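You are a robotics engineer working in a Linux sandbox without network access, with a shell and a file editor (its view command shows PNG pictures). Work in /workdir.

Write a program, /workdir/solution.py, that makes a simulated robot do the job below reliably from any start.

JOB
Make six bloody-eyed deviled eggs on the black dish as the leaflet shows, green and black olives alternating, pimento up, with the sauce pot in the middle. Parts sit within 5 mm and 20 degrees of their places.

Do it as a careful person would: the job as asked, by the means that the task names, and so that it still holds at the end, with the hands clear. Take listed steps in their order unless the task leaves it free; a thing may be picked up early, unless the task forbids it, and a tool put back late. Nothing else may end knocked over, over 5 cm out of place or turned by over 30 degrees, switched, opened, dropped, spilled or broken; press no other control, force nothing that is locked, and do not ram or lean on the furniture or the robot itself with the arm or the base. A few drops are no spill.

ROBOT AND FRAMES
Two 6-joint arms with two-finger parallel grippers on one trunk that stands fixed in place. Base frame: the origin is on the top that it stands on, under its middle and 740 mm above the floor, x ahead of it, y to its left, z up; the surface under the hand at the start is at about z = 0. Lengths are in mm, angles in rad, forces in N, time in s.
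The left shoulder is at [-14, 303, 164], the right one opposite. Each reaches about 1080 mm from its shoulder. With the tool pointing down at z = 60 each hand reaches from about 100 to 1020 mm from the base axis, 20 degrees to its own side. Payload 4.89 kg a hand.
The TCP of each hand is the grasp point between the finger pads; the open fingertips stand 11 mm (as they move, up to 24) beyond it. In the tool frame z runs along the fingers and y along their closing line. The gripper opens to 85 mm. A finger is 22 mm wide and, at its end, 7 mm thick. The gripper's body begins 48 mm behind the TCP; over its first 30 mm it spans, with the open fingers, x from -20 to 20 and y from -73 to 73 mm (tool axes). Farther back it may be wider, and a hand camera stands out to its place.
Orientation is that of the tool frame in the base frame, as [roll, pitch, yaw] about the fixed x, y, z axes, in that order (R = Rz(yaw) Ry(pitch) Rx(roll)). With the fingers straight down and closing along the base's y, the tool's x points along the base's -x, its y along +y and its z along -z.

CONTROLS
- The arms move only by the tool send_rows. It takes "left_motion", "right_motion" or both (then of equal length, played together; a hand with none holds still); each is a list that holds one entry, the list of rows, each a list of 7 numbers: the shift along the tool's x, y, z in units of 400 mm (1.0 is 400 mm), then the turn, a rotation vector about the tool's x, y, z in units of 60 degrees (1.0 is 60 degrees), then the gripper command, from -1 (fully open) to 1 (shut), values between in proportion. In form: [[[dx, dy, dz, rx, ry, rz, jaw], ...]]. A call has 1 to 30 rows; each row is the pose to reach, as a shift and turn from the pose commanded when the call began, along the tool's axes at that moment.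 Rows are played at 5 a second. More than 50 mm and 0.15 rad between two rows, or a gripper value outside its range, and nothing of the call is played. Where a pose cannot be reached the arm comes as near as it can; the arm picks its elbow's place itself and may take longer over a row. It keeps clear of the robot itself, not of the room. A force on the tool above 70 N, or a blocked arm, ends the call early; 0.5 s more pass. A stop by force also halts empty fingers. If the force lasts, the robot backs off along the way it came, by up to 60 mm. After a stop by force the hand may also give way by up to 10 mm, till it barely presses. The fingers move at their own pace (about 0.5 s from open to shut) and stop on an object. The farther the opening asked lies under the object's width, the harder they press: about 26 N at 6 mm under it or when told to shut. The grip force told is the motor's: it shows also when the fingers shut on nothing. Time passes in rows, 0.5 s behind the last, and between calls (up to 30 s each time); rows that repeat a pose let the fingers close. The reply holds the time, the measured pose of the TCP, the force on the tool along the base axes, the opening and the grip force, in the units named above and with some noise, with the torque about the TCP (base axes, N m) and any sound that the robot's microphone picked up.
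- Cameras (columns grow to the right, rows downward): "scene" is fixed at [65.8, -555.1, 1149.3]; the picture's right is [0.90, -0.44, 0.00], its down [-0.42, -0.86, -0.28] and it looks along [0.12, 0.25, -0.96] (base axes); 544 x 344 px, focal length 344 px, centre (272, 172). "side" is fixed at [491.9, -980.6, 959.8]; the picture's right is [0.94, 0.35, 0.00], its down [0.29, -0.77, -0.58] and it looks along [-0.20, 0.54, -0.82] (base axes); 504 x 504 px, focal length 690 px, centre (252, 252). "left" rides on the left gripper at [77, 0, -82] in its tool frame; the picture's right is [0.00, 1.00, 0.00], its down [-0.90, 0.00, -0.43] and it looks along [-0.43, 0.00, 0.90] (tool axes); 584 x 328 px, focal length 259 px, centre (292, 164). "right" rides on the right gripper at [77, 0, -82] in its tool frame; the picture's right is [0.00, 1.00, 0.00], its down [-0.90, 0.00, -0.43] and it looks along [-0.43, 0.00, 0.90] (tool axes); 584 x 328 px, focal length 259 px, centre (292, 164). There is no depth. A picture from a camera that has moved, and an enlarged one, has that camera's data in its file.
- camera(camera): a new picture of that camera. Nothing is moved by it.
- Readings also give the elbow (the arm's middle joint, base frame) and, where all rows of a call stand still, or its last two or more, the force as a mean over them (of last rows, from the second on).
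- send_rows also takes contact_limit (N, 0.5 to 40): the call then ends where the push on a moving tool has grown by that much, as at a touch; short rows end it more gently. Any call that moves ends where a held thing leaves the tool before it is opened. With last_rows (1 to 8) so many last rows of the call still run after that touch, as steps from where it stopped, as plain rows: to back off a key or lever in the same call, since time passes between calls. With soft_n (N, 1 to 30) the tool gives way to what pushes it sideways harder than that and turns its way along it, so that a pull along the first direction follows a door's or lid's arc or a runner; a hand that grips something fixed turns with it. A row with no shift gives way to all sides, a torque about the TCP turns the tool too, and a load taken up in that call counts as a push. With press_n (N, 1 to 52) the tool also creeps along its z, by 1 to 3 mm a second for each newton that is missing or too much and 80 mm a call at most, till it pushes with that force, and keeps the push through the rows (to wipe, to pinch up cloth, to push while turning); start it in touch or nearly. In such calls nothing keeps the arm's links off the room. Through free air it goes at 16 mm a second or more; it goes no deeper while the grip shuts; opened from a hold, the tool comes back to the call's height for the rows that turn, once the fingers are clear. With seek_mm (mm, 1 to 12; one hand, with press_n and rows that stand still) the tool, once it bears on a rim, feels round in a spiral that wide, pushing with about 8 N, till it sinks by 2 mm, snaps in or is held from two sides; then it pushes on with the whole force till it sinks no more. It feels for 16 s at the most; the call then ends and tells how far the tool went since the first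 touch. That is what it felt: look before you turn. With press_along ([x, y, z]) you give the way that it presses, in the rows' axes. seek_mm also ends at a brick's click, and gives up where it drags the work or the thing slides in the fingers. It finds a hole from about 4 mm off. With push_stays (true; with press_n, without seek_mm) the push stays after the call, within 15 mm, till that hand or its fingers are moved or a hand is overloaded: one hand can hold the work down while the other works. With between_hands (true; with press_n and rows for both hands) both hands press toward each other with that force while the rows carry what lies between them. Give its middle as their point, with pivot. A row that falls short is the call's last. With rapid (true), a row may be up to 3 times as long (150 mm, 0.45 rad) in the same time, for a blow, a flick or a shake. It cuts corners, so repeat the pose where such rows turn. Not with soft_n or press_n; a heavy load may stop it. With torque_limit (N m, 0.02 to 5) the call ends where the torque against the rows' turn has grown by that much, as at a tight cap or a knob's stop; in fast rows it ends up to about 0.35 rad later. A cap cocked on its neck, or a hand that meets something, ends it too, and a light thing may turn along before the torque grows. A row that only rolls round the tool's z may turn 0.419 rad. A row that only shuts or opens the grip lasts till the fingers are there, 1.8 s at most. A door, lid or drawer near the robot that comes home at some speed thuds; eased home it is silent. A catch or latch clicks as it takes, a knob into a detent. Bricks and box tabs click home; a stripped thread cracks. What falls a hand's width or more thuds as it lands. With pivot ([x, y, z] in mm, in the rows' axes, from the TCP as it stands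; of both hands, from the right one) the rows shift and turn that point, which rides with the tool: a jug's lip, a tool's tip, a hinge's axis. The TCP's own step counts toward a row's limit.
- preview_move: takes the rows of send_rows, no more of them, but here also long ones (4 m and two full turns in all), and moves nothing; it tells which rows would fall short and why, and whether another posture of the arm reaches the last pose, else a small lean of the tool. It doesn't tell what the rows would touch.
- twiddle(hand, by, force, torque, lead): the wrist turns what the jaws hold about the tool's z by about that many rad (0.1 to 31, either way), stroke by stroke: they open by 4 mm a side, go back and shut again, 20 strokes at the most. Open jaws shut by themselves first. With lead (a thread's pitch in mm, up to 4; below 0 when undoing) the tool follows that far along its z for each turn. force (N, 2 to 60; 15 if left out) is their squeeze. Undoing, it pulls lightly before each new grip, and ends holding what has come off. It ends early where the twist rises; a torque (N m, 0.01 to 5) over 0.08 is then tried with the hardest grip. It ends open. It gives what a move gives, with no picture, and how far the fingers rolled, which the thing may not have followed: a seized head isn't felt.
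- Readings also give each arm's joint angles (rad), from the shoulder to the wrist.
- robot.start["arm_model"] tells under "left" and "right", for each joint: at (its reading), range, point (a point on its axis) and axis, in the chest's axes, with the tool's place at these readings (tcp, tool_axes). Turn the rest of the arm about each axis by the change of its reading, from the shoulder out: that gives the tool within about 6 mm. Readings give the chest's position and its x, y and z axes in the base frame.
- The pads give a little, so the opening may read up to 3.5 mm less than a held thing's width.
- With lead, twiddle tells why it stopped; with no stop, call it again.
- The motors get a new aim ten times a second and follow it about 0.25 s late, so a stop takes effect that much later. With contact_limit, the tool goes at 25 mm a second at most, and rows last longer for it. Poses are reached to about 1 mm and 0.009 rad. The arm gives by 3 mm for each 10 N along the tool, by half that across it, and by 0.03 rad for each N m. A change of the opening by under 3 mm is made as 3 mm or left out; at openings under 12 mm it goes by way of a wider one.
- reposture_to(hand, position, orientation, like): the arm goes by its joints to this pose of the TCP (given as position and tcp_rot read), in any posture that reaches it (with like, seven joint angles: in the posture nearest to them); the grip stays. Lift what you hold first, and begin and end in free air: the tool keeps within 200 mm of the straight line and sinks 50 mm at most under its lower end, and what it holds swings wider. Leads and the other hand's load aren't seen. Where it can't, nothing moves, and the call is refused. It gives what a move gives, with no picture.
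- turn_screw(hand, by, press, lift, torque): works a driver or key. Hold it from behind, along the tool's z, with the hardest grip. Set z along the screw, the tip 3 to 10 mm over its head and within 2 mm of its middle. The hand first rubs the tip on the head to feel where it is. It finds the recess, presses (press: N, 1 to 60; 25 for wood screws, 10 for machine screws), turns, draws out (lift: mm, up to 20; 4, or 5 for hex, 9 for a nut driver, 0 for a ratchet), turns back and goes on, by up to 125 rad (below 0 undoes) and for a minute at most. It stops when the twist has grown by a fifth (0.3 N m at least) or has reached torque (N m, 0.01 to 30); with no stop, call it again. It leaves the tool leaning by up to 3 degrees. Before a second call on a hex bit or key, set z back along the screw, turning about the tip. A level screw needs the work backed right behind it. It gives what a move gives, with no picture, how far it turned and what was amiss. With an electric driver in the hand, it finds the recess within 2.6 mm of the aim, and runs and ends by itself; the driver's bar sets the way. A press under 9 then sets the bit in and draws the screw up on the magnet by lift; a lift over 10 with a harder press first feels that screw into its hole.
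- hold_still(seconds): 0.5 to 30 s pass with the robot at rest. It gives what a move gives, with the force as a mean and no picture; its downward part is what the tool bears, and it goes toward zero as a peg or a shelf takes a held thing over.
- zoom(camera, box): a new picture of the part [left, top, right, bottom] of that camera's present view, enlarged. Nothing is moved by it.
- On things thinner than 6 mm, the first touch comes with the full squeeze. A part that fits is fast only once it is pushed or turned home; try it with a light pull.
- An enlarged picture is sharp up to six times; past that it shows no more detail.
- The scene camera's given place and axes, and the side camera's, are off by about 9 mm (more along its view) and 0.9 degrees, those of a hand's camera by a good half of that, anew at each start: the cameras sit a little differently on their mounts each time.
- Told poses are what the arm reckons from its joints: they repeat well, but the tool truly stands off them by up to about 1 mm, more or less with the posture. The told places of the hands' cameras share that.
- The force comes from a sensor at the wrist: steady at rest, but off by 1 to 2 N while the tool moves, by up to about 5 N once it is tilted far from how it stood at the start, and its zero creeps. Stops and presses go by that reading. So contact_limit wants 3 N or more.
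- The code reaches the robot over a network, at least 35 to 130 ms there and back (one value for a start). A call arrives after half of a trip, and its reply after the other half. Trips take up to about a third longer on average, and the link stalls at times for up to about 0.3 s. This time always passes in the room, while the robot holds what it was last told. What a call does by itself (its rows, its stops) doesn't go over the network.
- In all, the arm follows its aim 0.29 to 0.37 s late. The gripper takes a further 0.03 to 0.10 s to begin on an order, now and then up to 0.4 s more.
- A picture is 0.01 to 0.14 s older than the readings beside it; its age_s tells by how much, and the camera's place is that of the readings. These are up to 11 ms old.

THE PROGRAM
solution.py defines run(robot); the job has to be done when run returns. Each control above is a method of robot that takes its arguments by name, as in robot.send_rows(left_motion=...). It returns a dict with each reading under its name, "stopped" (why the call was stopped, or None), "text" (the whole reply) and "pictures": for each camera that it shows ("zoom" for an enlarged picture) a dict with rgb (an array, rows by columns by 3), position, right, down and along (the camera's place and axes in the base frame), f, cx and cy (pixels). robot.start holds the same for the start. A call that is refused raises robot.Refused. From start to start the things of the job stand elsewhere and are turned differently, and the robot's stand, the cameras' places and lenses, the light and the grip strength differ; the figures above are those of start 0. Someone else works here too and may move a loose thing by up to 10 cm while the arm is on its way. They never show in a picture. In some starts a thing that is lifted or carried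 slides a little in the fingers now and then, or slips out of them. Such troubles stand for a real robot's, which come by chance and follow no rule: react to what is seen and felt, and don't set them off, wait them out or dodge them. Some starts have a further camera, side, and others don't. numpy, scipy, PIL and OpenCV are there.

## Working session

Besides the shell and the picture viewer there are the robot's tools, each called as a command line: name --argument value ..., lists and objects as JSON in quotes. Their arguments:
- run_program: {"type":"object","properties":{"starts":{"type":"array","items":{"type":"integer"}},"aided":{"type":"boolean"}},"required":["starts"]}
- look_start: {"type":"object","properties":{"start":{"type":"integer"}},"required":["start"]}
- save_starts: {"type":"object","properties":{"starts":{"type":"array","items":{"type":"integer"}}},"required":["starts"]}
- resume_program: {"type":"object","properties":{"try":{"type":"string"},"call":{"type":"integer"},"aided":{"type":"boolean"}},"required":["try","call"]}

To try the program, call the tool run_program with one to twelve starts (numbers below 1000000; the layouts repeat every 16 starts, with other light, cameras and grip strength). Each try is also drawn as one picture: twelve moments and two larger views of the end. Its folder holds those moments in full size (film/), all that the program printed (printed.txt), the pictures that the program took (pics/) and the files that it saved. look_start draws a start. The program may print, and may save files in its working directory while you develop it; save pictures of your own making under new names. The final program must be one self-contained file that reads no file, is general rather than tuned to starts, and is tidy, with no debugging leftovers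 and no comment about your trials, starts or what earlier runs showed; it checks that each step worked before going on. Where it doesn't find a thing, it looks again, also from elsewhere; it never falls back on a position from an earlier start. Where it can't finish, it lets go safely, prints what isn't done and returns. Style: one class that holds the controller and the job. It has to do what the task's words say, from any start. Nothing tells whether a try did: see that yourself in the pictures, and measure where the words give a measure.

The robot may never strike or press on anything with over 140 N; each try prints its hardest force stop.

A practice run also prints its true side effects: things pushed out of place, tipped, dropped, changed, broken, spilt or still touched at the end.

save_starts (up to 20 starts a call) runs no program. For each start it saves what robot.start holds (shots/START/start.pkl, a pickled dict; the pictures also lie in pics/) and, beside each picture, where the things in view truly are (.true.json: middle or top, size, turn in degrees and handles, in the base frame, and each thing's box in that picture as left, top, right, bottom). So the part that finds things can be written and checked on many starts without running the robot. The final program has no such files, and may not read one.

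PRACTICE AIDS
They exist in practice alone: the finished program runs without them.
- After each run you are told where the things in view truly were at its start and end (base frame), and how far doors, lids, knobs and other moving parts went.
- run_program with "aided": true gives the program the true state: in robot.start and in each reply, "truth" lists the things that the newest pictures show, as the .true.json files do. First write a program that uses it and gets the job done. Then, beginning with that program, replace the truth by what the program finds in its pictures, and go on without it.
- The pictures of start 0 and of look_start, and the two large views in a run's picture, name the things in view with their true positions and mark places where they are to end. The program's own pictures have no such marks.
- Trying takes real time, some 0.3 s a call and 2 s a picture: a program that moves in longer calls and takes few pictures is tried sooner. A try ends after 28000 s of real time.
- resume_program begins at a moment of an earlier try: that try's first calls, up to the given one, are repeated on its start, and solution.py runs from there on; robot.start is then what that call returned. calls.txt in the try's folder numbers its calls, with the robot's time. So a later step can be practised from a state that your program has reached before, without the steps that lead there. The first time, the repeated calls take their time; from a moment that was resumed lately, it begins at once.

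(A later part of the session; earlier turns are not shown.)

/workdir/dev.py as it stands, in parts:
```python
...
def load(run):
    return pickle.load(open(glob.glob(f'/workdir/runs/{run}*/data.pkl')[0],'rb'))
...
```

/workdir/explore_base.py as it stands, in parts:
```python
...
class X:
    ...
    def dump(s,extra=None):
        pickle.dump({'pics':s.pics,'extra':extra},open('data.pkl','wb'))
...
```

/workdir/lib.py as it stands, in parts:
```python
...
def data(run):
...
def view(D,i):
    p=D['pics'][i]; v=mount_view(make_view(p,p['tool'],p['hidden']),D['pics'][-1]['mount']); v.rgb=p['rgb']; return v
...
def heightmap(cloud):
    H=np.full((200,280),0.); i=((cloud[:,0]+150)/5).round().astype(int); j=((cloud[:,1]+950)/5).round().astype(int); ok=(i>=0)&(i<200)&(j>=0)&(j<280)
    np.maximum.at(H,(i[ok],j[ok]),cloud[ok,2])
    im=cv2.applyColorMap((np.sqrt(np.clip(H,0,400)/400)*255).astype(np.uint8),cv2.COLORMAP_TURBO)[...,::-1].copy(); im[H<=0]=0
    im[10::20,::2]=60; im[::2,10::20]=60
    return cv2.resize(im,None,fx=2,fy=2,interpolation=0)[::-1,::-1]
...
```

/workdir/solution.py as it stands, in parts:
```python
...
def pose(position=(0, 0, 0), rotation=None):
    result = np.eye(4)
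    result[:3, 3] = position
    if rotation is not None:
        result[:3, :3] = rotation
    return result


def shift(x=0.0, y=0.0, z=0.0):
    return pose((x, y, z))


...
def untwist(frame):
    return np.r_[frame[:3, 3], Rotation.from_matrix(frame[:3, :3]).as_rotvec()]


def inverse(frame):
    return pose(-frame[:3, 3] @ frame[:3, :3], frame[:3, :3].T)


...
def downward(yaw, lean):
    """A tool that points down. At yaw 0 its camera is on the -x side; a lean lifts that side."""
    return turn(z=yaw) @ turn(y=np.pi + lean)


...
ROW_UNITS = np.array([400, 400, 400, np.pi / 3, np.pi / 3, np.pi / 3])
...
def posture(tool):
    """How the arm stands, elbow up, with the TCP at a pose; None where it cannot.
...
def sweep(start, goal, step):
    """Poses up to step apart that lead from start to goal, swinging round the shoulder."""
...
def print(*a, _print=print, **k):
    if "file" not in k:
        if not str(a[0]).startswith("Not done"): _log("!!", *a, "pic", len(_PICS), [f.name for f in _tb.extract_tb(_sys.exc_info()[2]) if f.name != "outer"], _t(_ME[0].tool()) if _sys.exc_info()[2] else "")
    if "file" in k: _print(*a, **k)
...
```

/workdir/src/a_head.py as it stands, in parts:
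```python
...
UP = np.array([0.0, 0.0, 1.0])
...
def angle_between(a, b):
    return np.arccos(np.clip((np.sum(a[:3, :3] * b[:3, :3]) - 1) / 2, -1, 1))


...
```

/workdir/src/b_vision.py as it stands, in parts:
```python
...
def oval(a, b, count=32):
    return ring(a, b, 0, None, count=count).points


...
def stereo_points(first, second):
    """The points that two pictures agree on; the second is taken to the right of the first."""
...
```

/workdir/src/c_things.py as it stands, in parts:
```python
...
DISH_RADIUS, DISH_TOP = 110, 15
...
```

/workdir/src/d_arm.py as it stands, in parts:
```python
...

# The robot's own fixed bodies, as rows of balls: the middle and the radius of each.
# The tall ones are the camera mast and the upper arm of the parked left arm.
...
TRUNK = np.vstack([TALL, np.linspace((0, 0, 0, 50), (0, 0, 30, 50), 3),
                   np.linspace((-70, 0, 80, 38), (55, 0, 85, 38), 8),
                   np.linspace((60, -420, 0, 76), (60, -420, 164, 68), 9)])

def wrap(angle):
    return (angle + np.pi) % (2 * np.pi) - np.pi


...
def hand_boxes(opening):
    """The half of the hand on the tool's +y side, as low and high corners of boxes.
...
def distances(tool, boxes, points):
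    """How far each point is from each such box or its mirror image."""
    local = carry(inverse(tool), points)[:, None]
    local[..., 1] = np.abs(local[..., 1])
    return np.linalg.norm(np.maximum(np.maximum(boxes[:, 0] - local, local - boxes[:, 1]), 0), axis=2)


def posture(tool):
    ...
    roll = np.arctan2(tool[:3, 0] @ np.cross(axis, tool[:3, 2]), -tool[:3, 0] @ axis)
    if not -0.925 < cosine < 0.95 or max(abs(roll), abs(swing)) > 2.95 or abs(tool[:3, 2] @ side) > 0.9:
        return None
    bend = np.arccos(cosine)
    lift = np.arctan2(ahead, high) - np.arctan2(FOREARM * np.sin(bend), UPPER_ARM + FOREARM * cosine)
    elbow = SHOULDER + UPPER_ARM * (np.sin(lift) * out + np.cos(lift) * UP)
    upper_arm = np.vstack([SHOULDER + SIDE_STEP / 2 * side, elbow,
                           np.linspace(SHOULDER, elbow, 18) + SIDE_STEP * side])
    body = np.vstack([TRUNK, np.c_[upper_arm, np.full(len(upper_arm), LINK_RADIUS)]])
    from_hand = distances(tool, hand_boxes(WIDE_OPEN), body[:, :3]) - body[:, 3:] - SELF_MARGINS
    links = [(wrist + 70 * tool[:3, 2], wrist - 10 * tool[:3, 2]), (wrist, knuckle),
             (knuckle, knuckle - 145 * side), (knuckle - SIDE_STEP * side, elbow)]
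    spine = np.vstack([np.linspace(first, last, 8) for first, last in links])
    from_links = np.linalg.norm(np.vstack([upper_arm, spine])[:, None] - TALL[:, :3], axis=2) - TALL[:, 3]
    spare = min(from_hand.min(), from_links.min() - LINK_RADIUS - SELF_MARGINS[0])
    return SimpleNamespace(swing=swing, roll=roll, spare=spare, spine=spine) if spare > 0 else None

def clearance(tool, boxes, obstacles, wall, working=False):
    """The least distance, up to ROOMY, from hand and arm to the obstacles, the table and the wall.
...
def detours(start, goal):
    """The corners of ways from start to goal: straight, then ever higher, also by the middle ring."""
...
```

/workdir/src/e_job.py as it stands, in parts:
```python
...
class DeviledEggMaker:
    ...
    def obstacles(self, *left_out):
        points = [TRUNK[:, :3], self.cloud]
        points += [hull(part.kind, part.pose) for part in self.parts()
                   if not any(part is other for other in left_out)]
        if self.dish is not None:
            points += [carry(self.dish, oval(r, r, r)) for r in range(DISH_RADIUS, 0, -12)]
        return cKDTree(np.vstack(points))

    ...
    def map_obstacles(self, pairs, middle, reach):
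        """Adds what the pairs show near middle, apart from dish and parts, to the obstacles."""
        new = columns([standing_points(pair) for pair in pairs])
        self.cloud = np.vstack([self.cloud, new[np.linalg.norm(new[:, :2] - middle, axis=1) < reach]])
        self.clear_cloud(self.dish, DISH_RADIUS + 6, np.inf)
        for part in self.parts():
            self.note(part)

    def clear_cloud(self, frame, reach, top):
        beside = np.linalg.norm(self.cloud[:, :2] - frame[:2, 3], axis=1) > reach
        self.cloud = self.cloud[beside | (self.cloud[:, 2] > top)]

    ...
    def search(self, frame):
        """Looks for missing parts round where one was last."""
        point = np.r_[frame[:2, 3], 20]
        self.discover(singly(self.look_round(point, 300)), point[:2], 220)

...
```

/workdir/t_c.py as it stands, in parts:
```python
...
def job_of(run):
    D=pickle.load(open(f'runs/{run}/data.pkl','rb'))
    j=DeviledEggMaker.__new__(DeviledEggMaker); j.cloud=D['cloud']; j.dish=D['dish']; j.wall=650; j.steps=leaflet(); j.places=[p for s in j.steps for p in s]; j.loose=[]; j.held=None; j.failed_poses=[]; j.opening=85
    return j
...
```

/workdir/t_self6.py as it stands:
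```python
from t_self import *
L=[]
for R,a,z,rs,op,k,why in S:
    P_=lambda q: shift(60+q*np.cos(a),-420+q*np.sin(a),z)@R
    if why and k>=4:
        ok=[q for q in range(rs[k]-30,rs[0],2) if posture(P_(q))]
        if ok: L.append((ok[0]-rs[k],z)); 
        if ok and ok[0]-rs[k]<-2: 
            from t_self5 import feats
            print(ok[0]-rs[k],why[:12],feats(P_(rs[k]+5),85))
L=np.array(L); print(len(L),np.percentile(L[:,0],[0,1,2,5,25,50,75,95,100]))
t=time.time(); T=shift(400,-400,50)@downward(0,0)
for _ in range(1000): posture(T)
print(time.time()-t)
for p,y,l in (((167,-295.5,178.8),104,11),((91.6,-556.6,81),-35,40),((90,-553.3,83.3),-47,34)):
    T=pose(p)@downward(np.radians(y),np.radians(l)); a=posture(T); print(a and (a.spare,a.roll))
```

View /workdir/view/a.png

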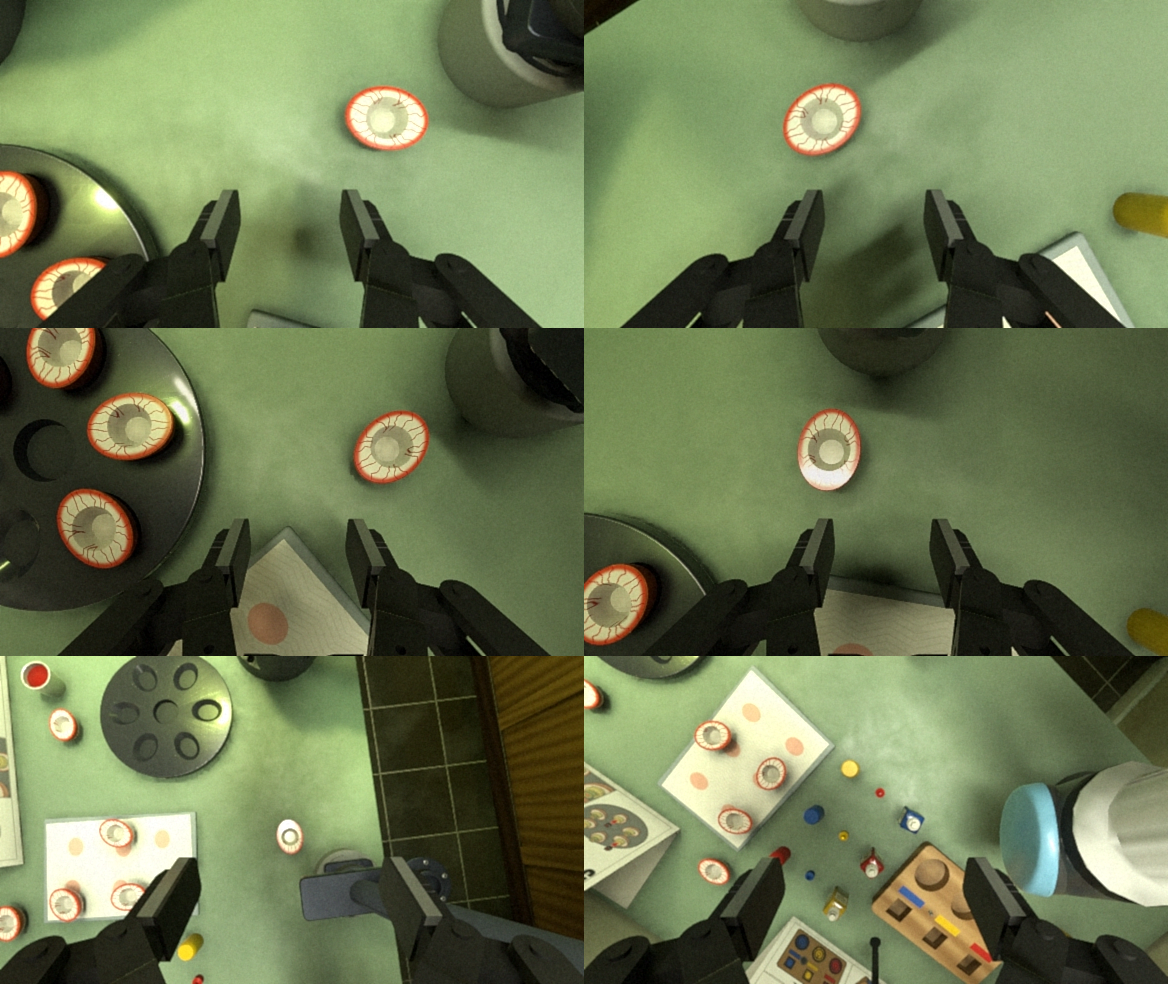

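```bash
cd /workdir && tail -n 32 runs/014_start0/solution.py; cat t_self.py; cat t_self5.py | head -30
```

```text
        if length > width:
            cost += 0.3 * np.sin(angle) ** 2 + 2.5 * np.sqrt(abs(np.sin(2 * angle)))
        if margin > 2:
            tool = shift(z=-kind.contact) @ downward(angle, lean) @ shift(aside, 0, margin - fingertip(across))
            result.append(SimpleNamespace(tool=tool, width=across, cost=cost,
                                          family=(lean, less, angle if length > width else 0)))
    return sorted(result, key=lambda grip: grip.cost)

import re, pickle, time
def run(robot):
    r = robot.start
    def tool(h="right"): return pose(r[h+"_position"], Rotation.from_euler("xyz", r[h+"_tcp_rot"]).as_matrix())
    def rows(path, jaw, h="right"): return [(untwist(inverse(tool(h)) @ p) / ROW_UNITS).tolist() + [jaw] for p in path]
    L = tool("left"); r = robot.send_rows(left_motion=[rows([pose(p, L[:3,:3]) for p in np.linspace(L[:3,3], (400,520,420), 20)], -1, "left")])
    path = sweep(tool(), pose((420,-560,330)) @ downward(-0.7, 0), 40)
    r = robot.send_rows(right_motion=[rows(path, -1)])
    rng = np.random.default_rng(int(r["time"]*1e4 + r["right_position"][0]*100)); out = []; t0 = time.time()
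    a = -0.35
    while len(out) < 450:
        z = rng.uniform(25, 110) if rng.random() < 0.6 else rng.uniform(110, 330)
        yaw = rng.uniform(-2.9, 2.2) if rng.random() < 0.5 else rng.uniform(-1, 1.4); lean = rng.uniform(-0.8, 0.8); side = rng.uniform(-0.55, 0.55) * (rng.random() < 0.3)
        R = downward(a + yaw, lean) @ turn(x=side)
        P = lambda q: shift(60 + q*np.cos(a), -420 + q*np.sin(a), z) @ R
        ok = [q for q in range(90, 520, 5) if posture(P(q))]
        if not ok or len(ok) * 5 != ok[-1] - ok[0] + 5: continue
        rs = ok[0] + np.r_[np.arange(130, 50, -20), np.arange(50, -45, -4)]
        op = rng.choice([85, 85, 40, 55])
        lead = sweep(tool(), P(rs[0]), 1e4)[::2][-3:-1] if False else []
        try: res = robot.preview_move(right_motion=[rows([P(q) for q in rs], 1 - 2*op/85)])
        except robot.Refused as e: continue
        out.append((R, a, z, rs, op, res["text"]))
    pickle.dump(out, open("probe.pkl", "wb")); print(time.time() - t0)
from lib import *
import re, collections
from explore_base import ik
O=sum((pickle.load(open(f,'rb')) for f in sorted(glob.glob('runs/014_*/probe.pkl'))),[])
why=collections.Counter(); S=[]
for R,a,z,rs,op,text in O:
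    m=re.search(r'\(row (\d+): ([^;]*);',text)
    why[m.group(2) if m else 'none']+=1
    k=int(m.group(1))-1 if m else None
    S.append((R,a,z,rs,op,k,m.group(2) if m else None))
if __name__=='__main__':
    print(why); print(O[0][-1]); print(collections.Counter(s[5] for s in S).most_common())
from t_self import *
def feats(T,o):
    q=ik(T[:3,3],T[:3,:3])
    if q is None: return None
    u=np.array([np.cos(q[0]),np.sin(q[0]),0]); v=np.array([-u[1],u[0],0]); e=np.sin(q[1])*u+np.cos(q[1])*UP
    b=hand_boxes(o)
    def bd(pts):
        L=carry(inverse(T),pts)[:,None]; L[...,1]=abs(L[...,1])
        d=np.sqrt((np.maximum(np.maximum(b[:,0]-L,L-b[:,1]),0)**2).sum(2)).min(0); return d[:5].min(),d[5]
    up=bd(SHOULDER+138*v+np.linspace(0,400,41)[:,None]*e)
    base=bd(np.linspace(SHOULDER-164*UP,SHOULDER,17))
    sh=bd(np.linspace(SHOULDER,SHOULDER+138*v,14))
    mast=np.linspace((-5,0,95),(-130,0,500),30); mast=np.vstack([mast,np.linspace((-130,0,500),(-255,0,905),30)])
    arm=np.vstack([SHOULDER+138*v+np.linspace(0,425,30)[:,None]*e, SHOULDER+425*e+np.linspace(0,160,8)[:,None]*v])
    dm=np.linalg.norm(arm[:,None]-mast,axis=2).min()
    return np.r_[q,T[2,3],up,base,sh,dm]
B=[]
for R,a,z,rs,op,k,why in S:
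    P_=lambda q: shift(60+q*np.cos(a),-420+q*np.sin(a),z)@R
    if why and 'body' in why and k>=4:
        f=feats(P_(rs[k]+5),85)
        if f is not None: B.append(f)
B=np.array(B)
if __name__=='__main__':
    for j,n in zip(range(7,14),'up upcam base basecam sh shcam mast'.split()): print(n,np.percentile(B[:,j],[0,1,3,5,10,20,30]))
    r=(B[:,2]<2.74)&(B[:,7]>88)&(B[:,8]>62); print(r.sum())
    k=r&(B[:,1]<-0.85); print('mast',np.sort(B[k,13]))
    k=r&(B[:,13]>150); print(k.sum()); print(B[k][np.argsort(B[k,9])][::3])
```

```bash
cd /workdir && cat src/[a-d]_*.py > solution.py && cat >> solution.py <<'E'

import re, pickle, time
def run(robot):
    r = robot.start
    def tool(h="right"): return pose(r[h+"_position"], Rotation.from_euler("xyz", r[h+"_tcp_rot"]).as_matrix())
    def rows(path, jaw, h="right"): return [(untwist(inverse(tool(h)) @ p) / ROW_UNITS).tolist() + [jaw] for p in path]
    L = tool("left"); r = robot.send_rows(left_motion=[rows([pose(p, L[:3,:3]) for p in np.linspace(L[:3,3], (400,520,420), 20)], -1, "left")])
    path = sweep(tool(), pose((300,-150,330)) @ downward(0.6, 0), 40)
    r = robot.send_rows(right_motion=[rows(path, -1)])
    rng = np.random.default_rng(int(r["time"]*1e4 + r["right_position"][0]*100)); out = []; t0 = time.time()
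    op = rng.choice([85]); 
    while len(out) < 600:
        if len(out) == 300:
            op = 50; r = robot.send_rows(right_motion=[rows([tool()]*3, 1 - 2*op/85)])
        z = rng.uniform(20, 90) if rng.random() < 0.8 else rng.uniform(90, 250)
        a = rng.uniform(-1.7, 1.0)
        yaw = rng.uniform(-1.7, 3.4); lean = rng.uniform(-0.75, 0.75)
        R = downward(yaw, lean)
        P = lambda q: shift(q*np.cos(a), q*np.sin(a), z) @ R
        ok = [q for q in range(60, 330, 5) if posture(P(q))]
        if not ok or len(ok) * 5 != ok[-1] - ok[0] + 5 or ok[0] > 270 or ok[-1] < ok[0] + 50: continue
        rs = ok[0] + np.r_[np.arange(50, 10, -10), np.arange(10, -90, -4)]
        try: res = robot.preview_move(right_motion=[rows([P(q) for q in rs], 1 - 2*op/85)])
        except robot.Refused as e: continue
        out.append((R, a, z, rs, op, res["text"]))
    pickle.dump(out, open("probe.pkl", "wb")); print(time.time() - t0)
E
```

```text
(no output)
```

run_program --starts '[9]' --aided true

```text
start 9: the program ran to its end; ended at 114 s after 603 calls; force stops 0; side effects: none; picture: runs/019_start9/film.png
truly, at the start (base frame, mm): deviled egg dish middle [257.0, -309.0, 8.0], turned -5.0 degrees; dyed egg half middle [337.0, -18.0, 19.0], turned 3.0 degrees; yolk ball middle [282.0, -479.0, 15.0], turned -96.0 degrees; green olive middle [387.0, -495.0, 11.0], turned -96.0 degrees; dyed egg half middle [348.0, -118.0, 19.0], turned -35.0 degrees; yolk ball middle [276.0, -541.0, 15.0], turned -96.0 degrees; black olive middle [381.0, -551.0, 11.0], turned -96.0 degrees; dyed egg half middle [78.0, -79.0, 10.0], turned 93.0 degrees; yolk ball middle [270.0, -603.0, 15.0], turned -96.0 degrees; green olive middle [422.0,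 -611.0, 11.0], turned -96.0 degrees; dyed egg half middle [435.0, -18.0, 19.0], turned 121.0 degrees; yolk ball middle [340.0, -485.0, 15.0], turned -96.0 degrees; black olive middle [376.0, -607.0, 11.0], turned -96.0 degrees; dyed egg half middle [425.0, -306.0, 10.0], turned 102.0 degrees; yolk ball middle [334.0, -546.0, 15.0], turned -96.0 degrees; green olive middle [427.0, -556.0, 11.0], turned -96.0 degrees
truly, at the end (base frame, mm): deviled egg dish middle [257.0, -309.0, 8.0], turned -5.0 degrees; dyed egg half middle [337.0, -18.0, 19.0], turned 3.0 degrees; yolk ball middle [282.0, -479.0, 15.0], turned -96.0 degrees; green olive middle [387.0, -495.0, 11.0], turned -96.0 degrees; dyed egg half middle [348.0, -118.0, 19.0], turned -35.0 degrees; yolk ball middle [276.0, -541.0, 15.0], turned -96.0 degrees; black olive middle [381.0, -551.0, 11.0], turned -96.0 degrees; dyed egg half middle [78.0, -79.0, 10.0], turned 93.0 degrees; yolk ball middle [270.0, -603.0, 15.0], turned -96.0 degrees; green olive middle [422.0, -611.0, 11.0], turned -96.0 degrees; dyed egg half middle [435.0, -18.0, 19.0], turned 121.0 degrees; yolk ball middle [340.0, -485.0, 15.0], turned -96.0 degrees; black olive middle [376.0, -607.0, 11.0], turned -96.0 degrees; dyed egg half middle [425.0, -306.0, 10.0], turned 102.0 degrees; yolk ball middle [334.0, -546.0, 15.0], turned -96.0 degrees; green olive middle [427.0, -556.0, 11.0], turned -96.0 degrees
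161.95848059654236
```

```bash
cd /workdir && cat > t_tr.py <<'E'
from lib import *
import re, collections
O=pickle.load(open('runs/019_start9/probe.pkl','rb'))
S=[]; why=collections.Counter()
for R,a,z,rs,op,text in O:
    m=re.search(r'\(row (\d+): ([^;]*);',text); k=int(m.group(1))-1 if m else None
    why[m.group(2) if m else 'none']+=1
    S.append((R,a,z,rs,op,k,m.group(2) if m else None))
def T_of(s,q): return shift(q*np.cos(s[1]),q*np.sin(s[1]),s[2])@s[0]
if __name__=='__main__':
    print(why); print(O[0][-1]); print(sorted(collections.Counter(s[5] if s[5] is not None else 99 for s in S).items()))
    for s in S[:40]:
        R,a,z,rs,op,k,w=s
        print('a %.0f z %.0f yaw %.0f lean %.0f'%(np.degrees(a),z,np.degrees(np.arctan2(-R[0,1],R[1,1])),np.degrees(np.arcsin(R[2,0]))), 'model',rs[4]-10,'true',k and rs[k],w)
E
python3 t_tr.py
```

```text
Counter({'none': 327, "the arm would meet the robot's body": 272, 'the arm would meet the other arm': 1})
right hand would fall short: row 23, 24, 25, 26, 27, 28, 29 (row 23: the arm would meet the robot's body; short by 3.0 mm and 0.0 rad; no clear posture reaches the last pose from here)
[(13, 1), (14, 2), (15, 2), (16, 7), (17, 15), (18, 23), (19, 21), (20, 17), (21, 26), (22, 25), (23, 13), (24, 23), (25, 25), (26, 28), (27, 23), (28, 22), (99, 327)]
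a -89 z 67 yaw -167 lean 37 model 145 true 83 the arm would meet the robot's body
a -37 z 36 yaw -95 lean -24 model 205 true None None
a 20 z 95 yaw 131 lean -10 model 190 true None None
a -97 z 34 yaw 52 lean 11 model 150 true 72 the arm would meet the robot's body
a -34 z 82 yaw -175 lean -39 model 165 true None None
a -88 z 177 yaw 157 lean 31 model 165 true 95 the arm would meet the robot's body
a -4 z 25 yaw -43 lean -24 model 220 true None None
a -45 z 49 yaw 62 lean 28 model 200 true None None
a 30 z 58 yaw -26 lean 17 model 190 true None None
a -67 z 69 yaw 87 lean 42 model 190 true None None
a 11 z 98 yaw 107 lean 9 model 195 true None None
a -16 z 71 yaw 47 lean 23 model 195 true None None
a -18 z 87 yaw -179 lean 15 model 170 true None None
a -4 z 65 yaw 124 lean 4 model 195 true None None
a 33 z 36 yaw 1 lean -8 model 190 true None None
a 6 z 61 yaw 38 lean 17 model 155 true None None
a -44 z 82 yaw -92 lean -14 model 165 true None None
a -81 z 159 yaw -60 lean 38 model 70 true -16 the arm would meet the robot's body
a -82 z 67 yaw 88 lean 6 model 120 true 74 the arm would meet the robot's body
a -0 z 70 yaw 86 lean 21 model 205 true None None
a -49 z 57 yaw -36 lean 1 model 160 true 98 the arm would meet the robot's body
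a 10 z 69 yaw 27 lean -18 model 235 true None None
a 26 z 31 yaw 3 lean -9 model 195 true None None
a -34 z 32 yaw 121 lean -9 model 145 true 63 the arm would meet the robot's body
a -49 z 67 yaw 19 lean 19 model 180 true None None
a 22 z 73 yaw 9 lean -25 model 235 true None None
a -65 z 75 yaw 68 lean 2 model 135 true 57 the arm would meet the robot's body
a -28 z 145 yaw 152 lean 21 model 125 true 83 the arm would meet the robot's body
a -55 z 77 yaw 144 lean 15 model 155 true 85 the arm would meet the robot's body
a -76 z 83 yaw 26 lean 0 model 150 true 88 the arm would meet the robot's body
a -62 z 78 yaw 101 lean -5 model 105 true 51 the arm would meet the robot's body
a 2 z 26 yaw 76 lean 23 model 200 true None None
a -83 z 61 yaw 74 lean 34 model 185 true 107 the arm would meet the robot's body
a -7 z 63 yaw 137 lean 2 model 175 true None None
a -3 z 58 yaw 71 lean -14 model 210 true None None
a 43 z 33 yaw -12 lean 30 model 175 true 97 the arm would meet the robot's body
a -1 z 76 yaw 79 lean -9 model 205 true None None
a 2 z 38 yaw -94 lean -36 model 205 true None None
a -46 z 61 yaw 21 lean -9 model 185 true None None
a 9 z 81 yaw -91 lean 10 model 205 true None None
```

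```bash
cd /workdir && cat > t_tr2.py <<'E'
from t_tr import *
import matplotlib; matplotlib.use('Agg')
E
python3 -c "import matplotlib" ; cat > t_tr2.py <<'E'
from t_tr import *
from PIL import Image
pts=[]
for run,idx in (('018_start9',list(range(19,25))+list(range(81,97))),('018_start2',list(range(19,25))+list(range(78,90))),('018_start3',range(19,25)),('018_start10',range(19,25)),('018_start12',range(19,25))):
    D=data(run); idx=list(idx)
    for i in idx[::2]:
        a,b=view(D,i),view(D,i+1)
        d=(b.camera[:3,3]-a.camera[:3,3])@a.camera[:3,0]
        if abs(d)<20 or abs(d)>70 or angle_between(a.camera,b.camera)>0.05: print('skip',run,i,d); continue
        p=stereo_points(*((a,b) if d>0 else (b,a))); p=p[(abs(p[:,0])<150)&(abs(p[:,1])<120)&(p[:,2]>-10)&(p[:,2]<290)]
        pts.append(p)
pts=np.vstack(pts); print(len(pts))
def pl(u,v,lim):
    H=np.histogram2d(v,u,bins=[np.arange(*lim[1]),np.arange(*lim[0])])[0][::-1]
    im=(np.clip(H,0,3)/3*255).astype(np.uint8); im=cv2.resize(im,None,fx=2,fy=2,interpolation=0); im=np.dstack([im]*3)
    for k in range(-150,300,50):
        x=int((k-lim[0][0])*2); y=int((lim[1][1]-k)*2)
        if 0<=x<im.shape[1]: im[:,x]=(0,90,0) if k else (160,0,0)
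        if 0<=y<im.shape[0]: im[y]=(0,90,0) if k else (160,0,0)
    return im
h=pts[pts[:,2]>15]; h=h[h[:,2]<130]
Image.fromarray(np.hstack([pl(pts[:,0],pts[:,2],((-150,150),(-10,290))),pl(h[:,0],h[:,1],((-150,150),(-150,150)))])).save('view/a.png')
E
python3 t_tr2.py
```

```text
skip 018_start9 19 172.86073286227995
skip 018_start9 21 162.5735831329493
skip 018_start9 23 -127.80622858682477
skip 018_start2 19 172.25603966192017
skip 018_start2 21 162.6468233155687
skip 018_start2 23 -126.0643142275286
skip 018_start3 19 169.3854786972231
skip 018_start3 21 159.22968311209644
skip 018_start3 23 -126.85413952195127
skip 018_start10 19 170.62018636008355
skip 018_start10 21 161.32334443565077
skip 018_start10 23 -127.95907863222708
skip 018_start12 19 171.40459494606196
skip 018_start12 21 161.6564446431478
skip 018_start12 23 -127.05685202367523
47812Traceback (most recent call last):
  File "<string>", line 1, in <module>
    import matplotlib
ModuleNotFoundError: No module named 'matplotlib'
```

View /workdir/view/a.png

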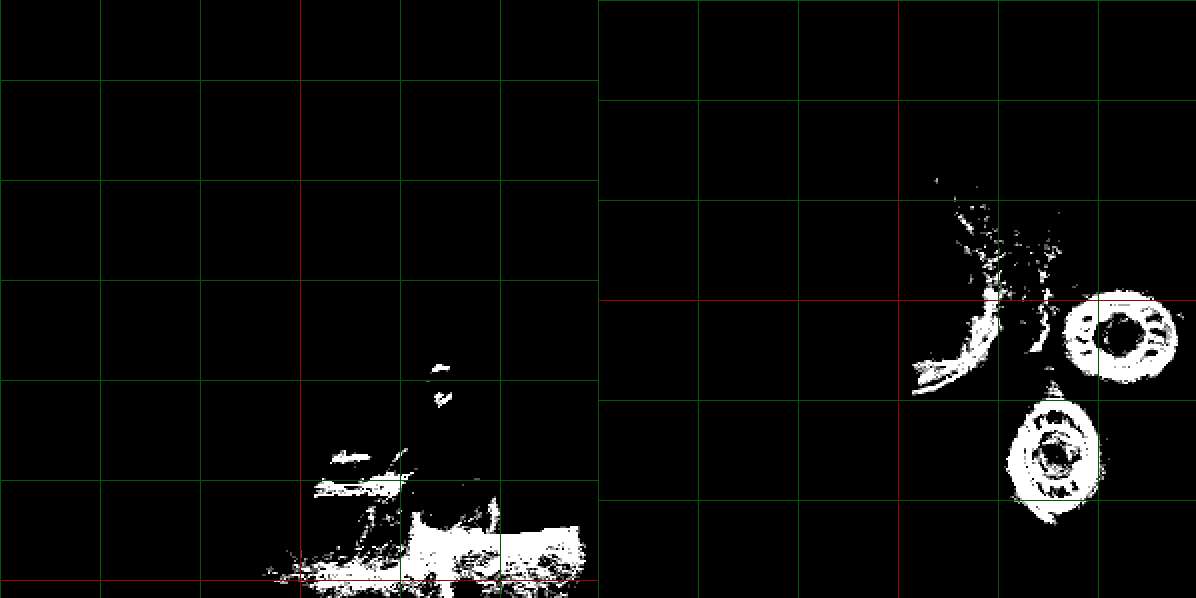

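```bash
cd /workdir && sed -i 's/range(19,25)/range(20,26)/g' t_tr2.py && python3 t_tr2.py && python3 - <<'E'
from t_tr import *
from PIL import Image
a=np.array(Image.open('view/a.png'))
ims=[]
for run,i in (('018_start9',22),('018_start9',85),('018_start10',23),('018_start12',22)):
    D=data(run); ims.append(np.clip(D['pics'][i]['rgb']*1.6,0,255).astype(np.uint8))
b=np.vstack([np.hstack(ims[:2]),np.hstack(ims[2:])]); b=np.pad(b,((0,0),(0,a.shape[1]-b.shape[1]),(0,0)))
Image.fromarray(np.vstack([a,b])).save('view/a.png')
# boundary features
F=[]
for s in S:
    if s[6] and 'body' in s[6]:
        T=T_of(s,s[3][s[5]]+2); b=hand_boxes(s[4])
        mast=np.linspace((-5,0,95),(-255,0,905),120); ax=np.linspace((0,0,0),(0,0,100),21); br=np.linspace((-70,0,95),(55,0,95),26)
        d=[distances(T,b,p).min(0) for p in (mast,ax,br)]
        F.append(np.r_[s[4],[x[:5].min() for x in d],[x[5] for x in d],T[2,3]])
F=np.array(F)
for j,n in zip(range(1,7),'mast axis bracket mastcam axiscam brcam'.split()): print(n,np.percentile(F[:,j],[0,3,10,25,50,75,90]))
E
```

```text
78067
mast [ 0.    1.05  7.8  18.4  33.71 56.99 68.8 ]
axis [  5.9   15.7   24.56  38.27  52.41  76.34 113.07]
bracket [  0.     1.92   7.93  14.7   31.38  72.94 108.48]
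mastcam [  0.     0.     4.02  22.19  76.45 115.29 137.43]
axiscam [  0.    15.48  38.17  67.11 114.63 156.92 184.23]
brcam [  0.     5.12  25.87  52.86  93.29 147.4  180.62]
```

View /workdir/view/a.png

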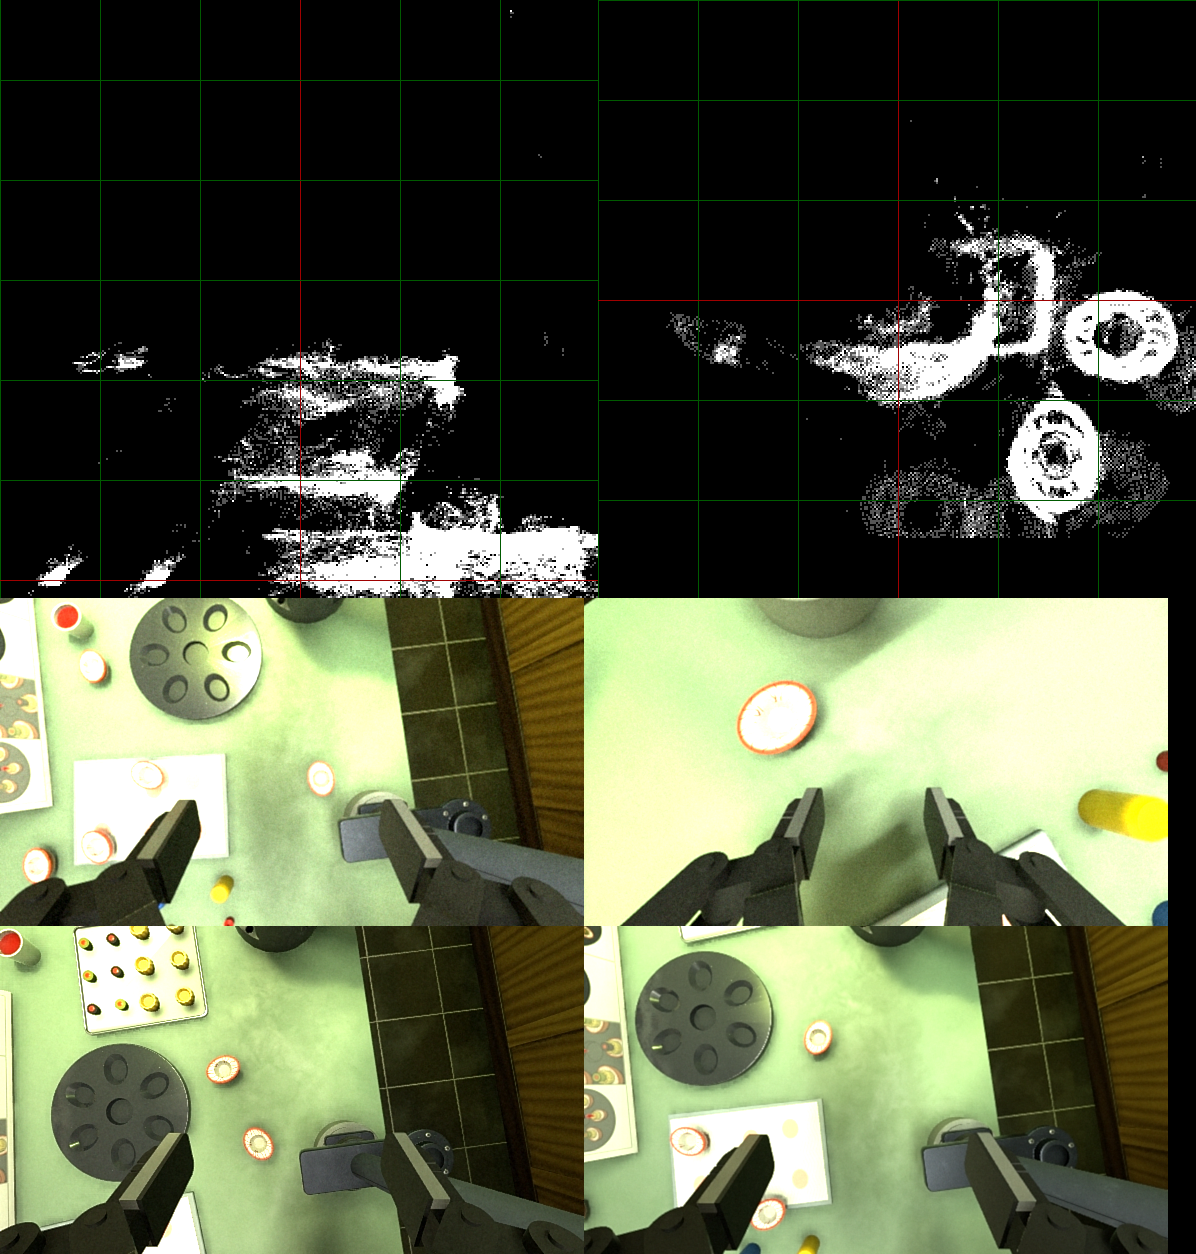

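```bash
cd /workdir && python3 - <<'E'
def sub(p,a,b):
    s=open(p).read(); assert s.count(a)==1,(p,a,s.count(a)); open(p,'w').write(s.replace(a,b))
s=open('src/d_arm.py').read()
i=s.index("# The robot's own fixed bodies"); j=s.index("def wrap(")
s=s[:i]+'''# What the robot keeps its distance from, as rows of balls (the middle and the radius of each):
# the camera mast with the upper part of the parked left arm, and the right arm's own base.
TALL = np.vstack([np.linspace((-12, 0, 118, 20), (-255, 0, 905, 24), 40),
                  np.linspace((143, 315, 164, 60), (26, 222, 562, 60), 10)])
ARM_BASE = np.linspace((60, -420, 0, 76), (60, -420, 164, 68), 9)

# Points on the mast's foot and on the plate over it.
MAST_FOOT = np.vstack([oval(r, r, 48) + z * UP for r, z in ((53, 10), (53, 30), (53, 50), (45, 70), (40, 85))]
                      + [np.mgrid[-110:79:24j, -29:29:9j, 86:110:3j].reshape(3, -1).T])


'''+s[j:]
open('src/d_arm.py','w').write(s)
sub('src/d_arm.py','body = np.vstack([TRUNK, np.c_','body = np.vstack([TALL, ARM_BASE, np.c_')
sub('src/e_job.py','points = [TRUNK[:, :3], self.cloud]','points = [MAST_FOOT, self.cloud]')
sub('src/e_job.py','''        self.clear_cloud(self.dish, DISH_RADIUS + 6, np.inf)
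''','''        self.clear_cloud(self.dish, DISH_RADIUS + 6, np.inf)
        self.clear_cloud(pose(), 88, np.inf)
''')
E
cat > t_tr3.py <<'E'
from t_tr import *
obs=cKDTree(MAST_FOOT); L=[]
for s in S:
    true=s[3][s[5]] if s[6] else None
    qs=np.arange(s[3][0],s[3][-1]-1,-2); m=None
    for q in qs:
        if clearance(T_of(s,q),hand_boxes(s[4]),obs,650,True)<2.5: m=q; break
    if true is not None:
        L.append((m if m is not None else -99)-true)
        if L[-1]<4: R=s[0]; print(L[-1],'a %.0f z %.0f yaw %.0f lean %.0f'%(np.degrees(s[1]),s[2],np.degrees(np.arctan2(-R[0,1],R[1,1])),np.degrees(np.arcsin(R[2,0]))),true,s[6])
print(np.percentile(L,[0,1,5,25,50,75,100]))
E
python3 t_tr3.py; python3 t_c.py | grep -v -E 'None None|inf inf' | head -40
```

```text
2 a -27 z 40 yaw 115 lean -21 81 the arm would meet the robot's body
-2 a 10 z 45 yaw 58 lean 34 94 the arm would meet the robot's body
2 a -14 z 48 yaw -63 lean 36 93 the arm would meet the robot's body
2 a -14 z 41 yaw -47 lean 40 84 the arm would meet the robot's body
0 a -31 z 46 yaw -45 lean 41 73 the arm would meet the robot's body
[ -2.   2.  14.  32.  42.  50. 132.]
018_start9 (296.3 -253.1 27.8 | yaw 55.3 tilt 0.0)
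750 [[ 40.   -30.   106.37]
 [ 40.   -30.    89.05]
 [ 40.   -20.   105.95]]
 ang 0 lean 0 pick 0 6 5.5 set [0.13 0.4 ]
 ang 180 lean 0 pick 0 6 0.0 set [0.4  0.13]
 ang 90 lean 0 pick 0 7 0.0 set [0.24 0.14]
 ang 270 lean 0 pick 0 7 0.0 set [0.14 0.24]
 ang 0 lean -9 pick 10 13 13.9 set [ inf 0.34]
 ang 180 lean 9 pick 10 13 0.0 set [ inf 0.04]
 ang 90 lean -9 pick 10 16 0.0 set [0.25 0.15]
 ang 270 lean 9 pick 10 16 0.0 set [0.13 0.23]
 ang 0 lean -18 pick None 18 None set [ inf 0.43]
 ang 180 lean 18 pick None 18 None set [ inf 0.11]
 ang 90 lean -18 pick 21 20 0.0 set [0.26 0.16]
 ang 270 lean 18 pick 21 20 0.0 set [0.11 0.22]
 ang 90 lean -26 pick 33 26 0.0 set [0.27  inf]
 ang 270 lean 26 pick 26 26 0.0 set [0.1 inf]
 ang 90 lean -33 pick 44 32 0.0 set [0.86  inf]
 ang 270 lean 33 pick 34 32 0.0 set [0.1 inf]
 ang 270 lean 40 pick 46 37 1.1 set [0.09  inf]
018_start2 (345.2 -140.5 27.5 | yaw 29.2 tilt 0.0)
647 [[ 40.   -30.   111.32]
 [ 40.   -30.    93.75]
 [ 40.   -20.   105.33]]
 ang 180 lean 0 pick 23 31 0.0 set [ inf 0.11]
 ang 0 lean 9 pick None 1 None set [0.04  inf]
 ang 180 lean 9 pick 8 18 0.0 set [ inf 0.04]
 ang 180 lean -9 pick 35 44 0.0 set [ inf 0.13]
 ang 0 lean 18 pick 5 20 2.0 set [0.12  inf]
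 ang 180 lean -18 pick 48 57 12.0 set [ inf 0.18]
 ang 0 lean 26 pick 24 39 11.0 set [0.15  inf]
 ang 180 lean -26 pick 62 64 17.8 set [ inf 0.36]
 ang 0 lean 33 pick 42 56 17.5 set [0.08  inf]
 ang 90 lean -26 pick 0 None 0.0 set [0.19 0.26]
 ang 270 lean 26 pick 0 None 0.0 set [0.19 0.11]
 ang 0 lean 40 pick 59 67 17.5 set [0.04  inf]
```

```bash
cd /workdir && sed -i 's/(-12, 0, 118, 20), (-255/(-12, 0, 118, 10), (-255/' src/d_arm.py && python3 t_tr3.py; python3 t_self6.py 2>&1 | tail -8; sed -n '24,30p;62,70p' runs/018_start7/log.txt | cut -c1-170; python3 - <<'E'
import json,glob
for s in range(16):
    f=glob.glob(f'/workdir/shots/{s}/**/*scene*.true.json',recursive=True)[0]
    t=json.load(open(f)); t=t if isinstance(t,list) else t.get('things',t)
    E=[x for x in t if 'egg half' in x['name']]
    print(s,[(int(x['centre'][0]),int(x['centre'][1]),int(x['yaw'])) for x in E if (x['centre'][0]**2+x['centre'][1]**2)**.5<190])
E
```

```text
2 a -27 z 40 yaw 115 lean -21 81 the arm would meet the robot's body
-2 a 10 z 45 yaw 58 lean 34 94 the arm would meet the robot's body
2 a -14 z 48 yaw -63 lean 36 93 the arm would meet the robot's body
2 a -14 z 41 yaw -47 lean 40 84 the arm would meet the robot's body
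0 a -31 z 46 yaw -45 lean 41 73 the arm would meet the robot's body
[ -2.   2.  12.  26.  34.  42. 132.]
1198 [ 2.  4.  4.  6. 14. 18. 22. 40. 86.]
0.33250951766967773
None
None
None
[146.3] examine egg half  (135.7 127.5 19.9 | yaw 119 tilt 0.0) 0.95   TRUE err [ 0.7 -0.5 -0.1] yaw 119.0 tilt 0 dyed  pic 42
[146.3]   grip (135.7 127.5 31.7 | yaw 119 tilt 0) w 42.0 cost 0.00 0.0 0
[146.3] !! Setback: there is no clear way pic 42 ['make', 'fill', 'pick', 'travel', 'fail_at'] (206.2 151.2 64.2 | yaw 8 tilt 40)
[156.8] examine egg half  (372.5 89.0 28.4 | yaw 26 tilt 0.0) 0.90   TRUE err [-0.5  0.  -0.6] yaw -154.0 tilt 0 dyed  pic 46
[156.8]   grip (372.5 89.0 40.1 | yaw 26 tilt 0) w 42.0 cost 0.00 0.0 0
[163.9]   squeeze 39.4 41.2 4.1 last fit 0.90
[168.2]   hold 0.95 [-0.08  0.51  0.27 -0.48 -0.22 -0.03]   TRUE err [-0.   0.2 -0.6] yaw -153.0 tilt 0 dyed  pic 48
[299.5]   lower short 0.9  (344.2 -49.3 40.3 | yaw -4 tilt 9) 54.2 3.9
[302.4]   DONE 0.95 (0.5 -0.7 0.3 | yaw 179 tilt 0.3)   TRUE ? pic 82
[309.5] examine egg half  (135.8 127.3 20.1 | yaw 119 tilt 0.0) 0.96   TRUE err [ 0.8 -0.7  0.1] yaw 119.0 tilt 0 dyed  pic 86
[309.5]   grip (135.8 127.3 29.6 | yaw -151 tilt 0) w 55.0 cost 0.30 0.0 0
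[309.5] !! Setback: there is no clear way pic 86 ['make', 'fill', 'pick', 'travel', 'fail_at'] (202.4 71.6 74.3 | yaw 8 tilt 26)
[319.5] examine egg half  (135.8 127.5 19.5 | yaw 119 tilt 0.0) 0.95   TRUE err [ 0.8 -0.5 -0.5] yaw 119.0 tilt 0 dyed  pic 90
[319.5]   grip (135.8 127.5 29.1 | yaw 14 tilt 0) w 54.2 cost 2.05 0.0 0
[326.6]     jaw 51.6 52.4 1.1
[329.8]   stopped: stopped in row 3 (right hand): the held thing left the tool; the commanded pose is now the measured one (136.0 127.6 29.6 | yaw 14 tilt 0)
0 [(100, -88, 77)]
1 [(157, -43, -10)]
2 [(56, -116, -102), (111, -19, 0)]
3 [(10, -105, 170)]
4 [(92, -147, -176), (122, -31, -56)]
5 [(118, -27, -64), (114, -121, 26)]
6 [(90, -153, -144)]
7 [(135, 128, 119)]
8 [(179, 24, 4), (85, 45, -177)]
9 [(78, -79, 93)]
10 [(134, -31, -58)]
11 []
12 []
13 [(129, -20, 38)]
14 [(124, -14, 165)]
15 []
```

```bash
cd /workdir && cat > t_d.py <<'E'
from t_c import *
j=job_of('018_start7'); D=data('018_start7'); j.clear_cloud(pose(),88,np.inf)
for i,yaw,w in ((41,119,42),(85,-151,55)):
    start=D['pics'][i]['tool']; goal=shift(135.7,127.5,31+45)@downward(np.radians(yaw),0); b=hand_boxes(w+11); obs=j.obstacles()
    print('ends',[ (round(clearance(e,b,obs,650),1), posture(e) and round(posture(e).spare)) for e in (start,goal)])
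    for way in detours(start,goal):
        path=[]
        for h,t in zip(way,way[1:]):
            if not np.allclose(h,t): path+=sweep(h,t,40)+[t]
        print(len(way),round(way[1][2,3]),' '.join(str(round(clearance(p,b,obs,650))) if posture(p) else 'N' for p in path))
from PIL import Image
Image.fromarray(heightmap(j.cloud)).save('view/a.png')
E
python3 t_d.py
```

```text
ends [(np.float64(25.0), 23), (np.float64(25.0), 3)]
2 76 20 13 8 N N N N N N N N N N N N N N N 25 25
4 76 25 25 20 15 8 N N N N N N N N N N N N N N N 25 25
6 76 25 25 25 25 25 25 25 25 25 25 25 25 25 25 21 16 11 6 3 4 10 17 25 25 25 25 25 25 25 25 14 0 0 0 15 25 25
4 106 25 25 25 21 12 8 N N N N N N N N N N N N N N N 25 25 25 25
6 106 25 25 25 25 25 25 25 25 25 25 25 25 25 25 25 25 25 24 20 18 21 25 25 25 25 25 25 25 25 25 25 23 0 0 10 22 25 25 25 25
4 156 25 25 25 25 20 N N N N N N N N N N N N N N N N N N N N 25 25 25
6 156 25 25 25 25 25 25 25 25 25 25 25 25 25 25 25 25 25 25 25 25 25 25 25 25 25 25 25 25 25 25 25 25 25 25 25 25 25 N N N 25 25 25
4 236 25 25 25 25 25 25 25 N N N N N N N N N N N N N N N N N N N N N N N 25 25
6 236 25 25 25 25 25 25 25 25 25 25 25 25 25 25 25 25 25 25 25 25 25 25 25 25 25 25 25 25 25 25 25 25 25 25 25 25 25 25 25 N N N N N N 25 25
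4 356 25 25 25 25 25 25 25 25 25 25 25 25 N N N N N N N N N N N N N N N N N N N N N N N N 25 25
6 356 25 25 25 25 25 25 25 25 25 25 25 25 25 25 25 25 25 25 25 25 25 25 25 25 25 25 25 25 25 25 25 25 25 25 25 25 25 25 25 25 25 25 N N N N N N N N N 25 25
ends [(np.float64(25.0), 81), (np.float64(25.0), 3)]
2 76 25 25 25 25 25 25 25 25 25 25 N N N N N N N N N N 25 25 25 25 25 25 25 25 25 25
4 76 25 25 25 25 25 25 25 25 25 25 25 25 N N N N N N N N N N 25 25 25 25 25 25 25 25 25 25
6 76 25 25 25 25 25 25 25 25 25 25 25 25 25 21 16 9 10 17 25 25 25 25 25 25 25 25 25 25 25 25 24 17 8 4 5 5 4 4 0 0 10 25 25 25 25
4 106 25 25 25 25 25 25 25 25 25 25 25 25 N N N N N N N N N N N 25 25 25 25 25 25 25 25 25 25 25
6 106 25 25 25 25 25 25 25 25 25 25 25 25 25 25 25 24 25 25 25 25 25 25 25 25 25 25 25 25 25 25 25 23 17 15 16 16 16 16 0 1 17 25 25 25 25 25 25
4 156 25 25 25 25 25 25 25 25 25 25 25 25 25 25 N N N N N N N N N N N N N N N N N N N N N 25 25 25
6 156 25 25 25 25 25 25 25 25 25 25 25 25 25 25 25 25 25 25 25 25 25 25 25 25 25 25 25 25 25 25 25 25 25 25 25 25 25 25 25 25 25 25 25 25 25 N N N 25 25 25
4 236 25 25 25 25 25 25 25 25 25 25 25 25 25 25 25 25 25 N N N N N N N N N N N N N N N N N N N N N N N 25 25
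6 236 25 25 25 25 25 25 25 25 25 25 25 25 25 25 25 25 25 25 25 25 25 25 25 25 25 25 25 25 25 25 25 25 25 25 25 25 25 25 25 25 25 25 25 25 25 25 25 N N N N N N 25 25
4 356 25 25 25 25 25 25 25 25 25 25 25 25 25 25 25 25 25 25 25 25 25 25 25 N N N N N N N N N N N N N N N N N N N N N N N 25 25
6 356 25 25 25 25 25 25 25 25 25 25 25 25 25 25 25 25 25 25 25 25 25 25 25 25 25 25 25 25 25 25 25 25 25 25 25 25 25 25 25 25 25 25 25 25 25 25 25 25 25 25 N N N N N N N N N 25 25
```

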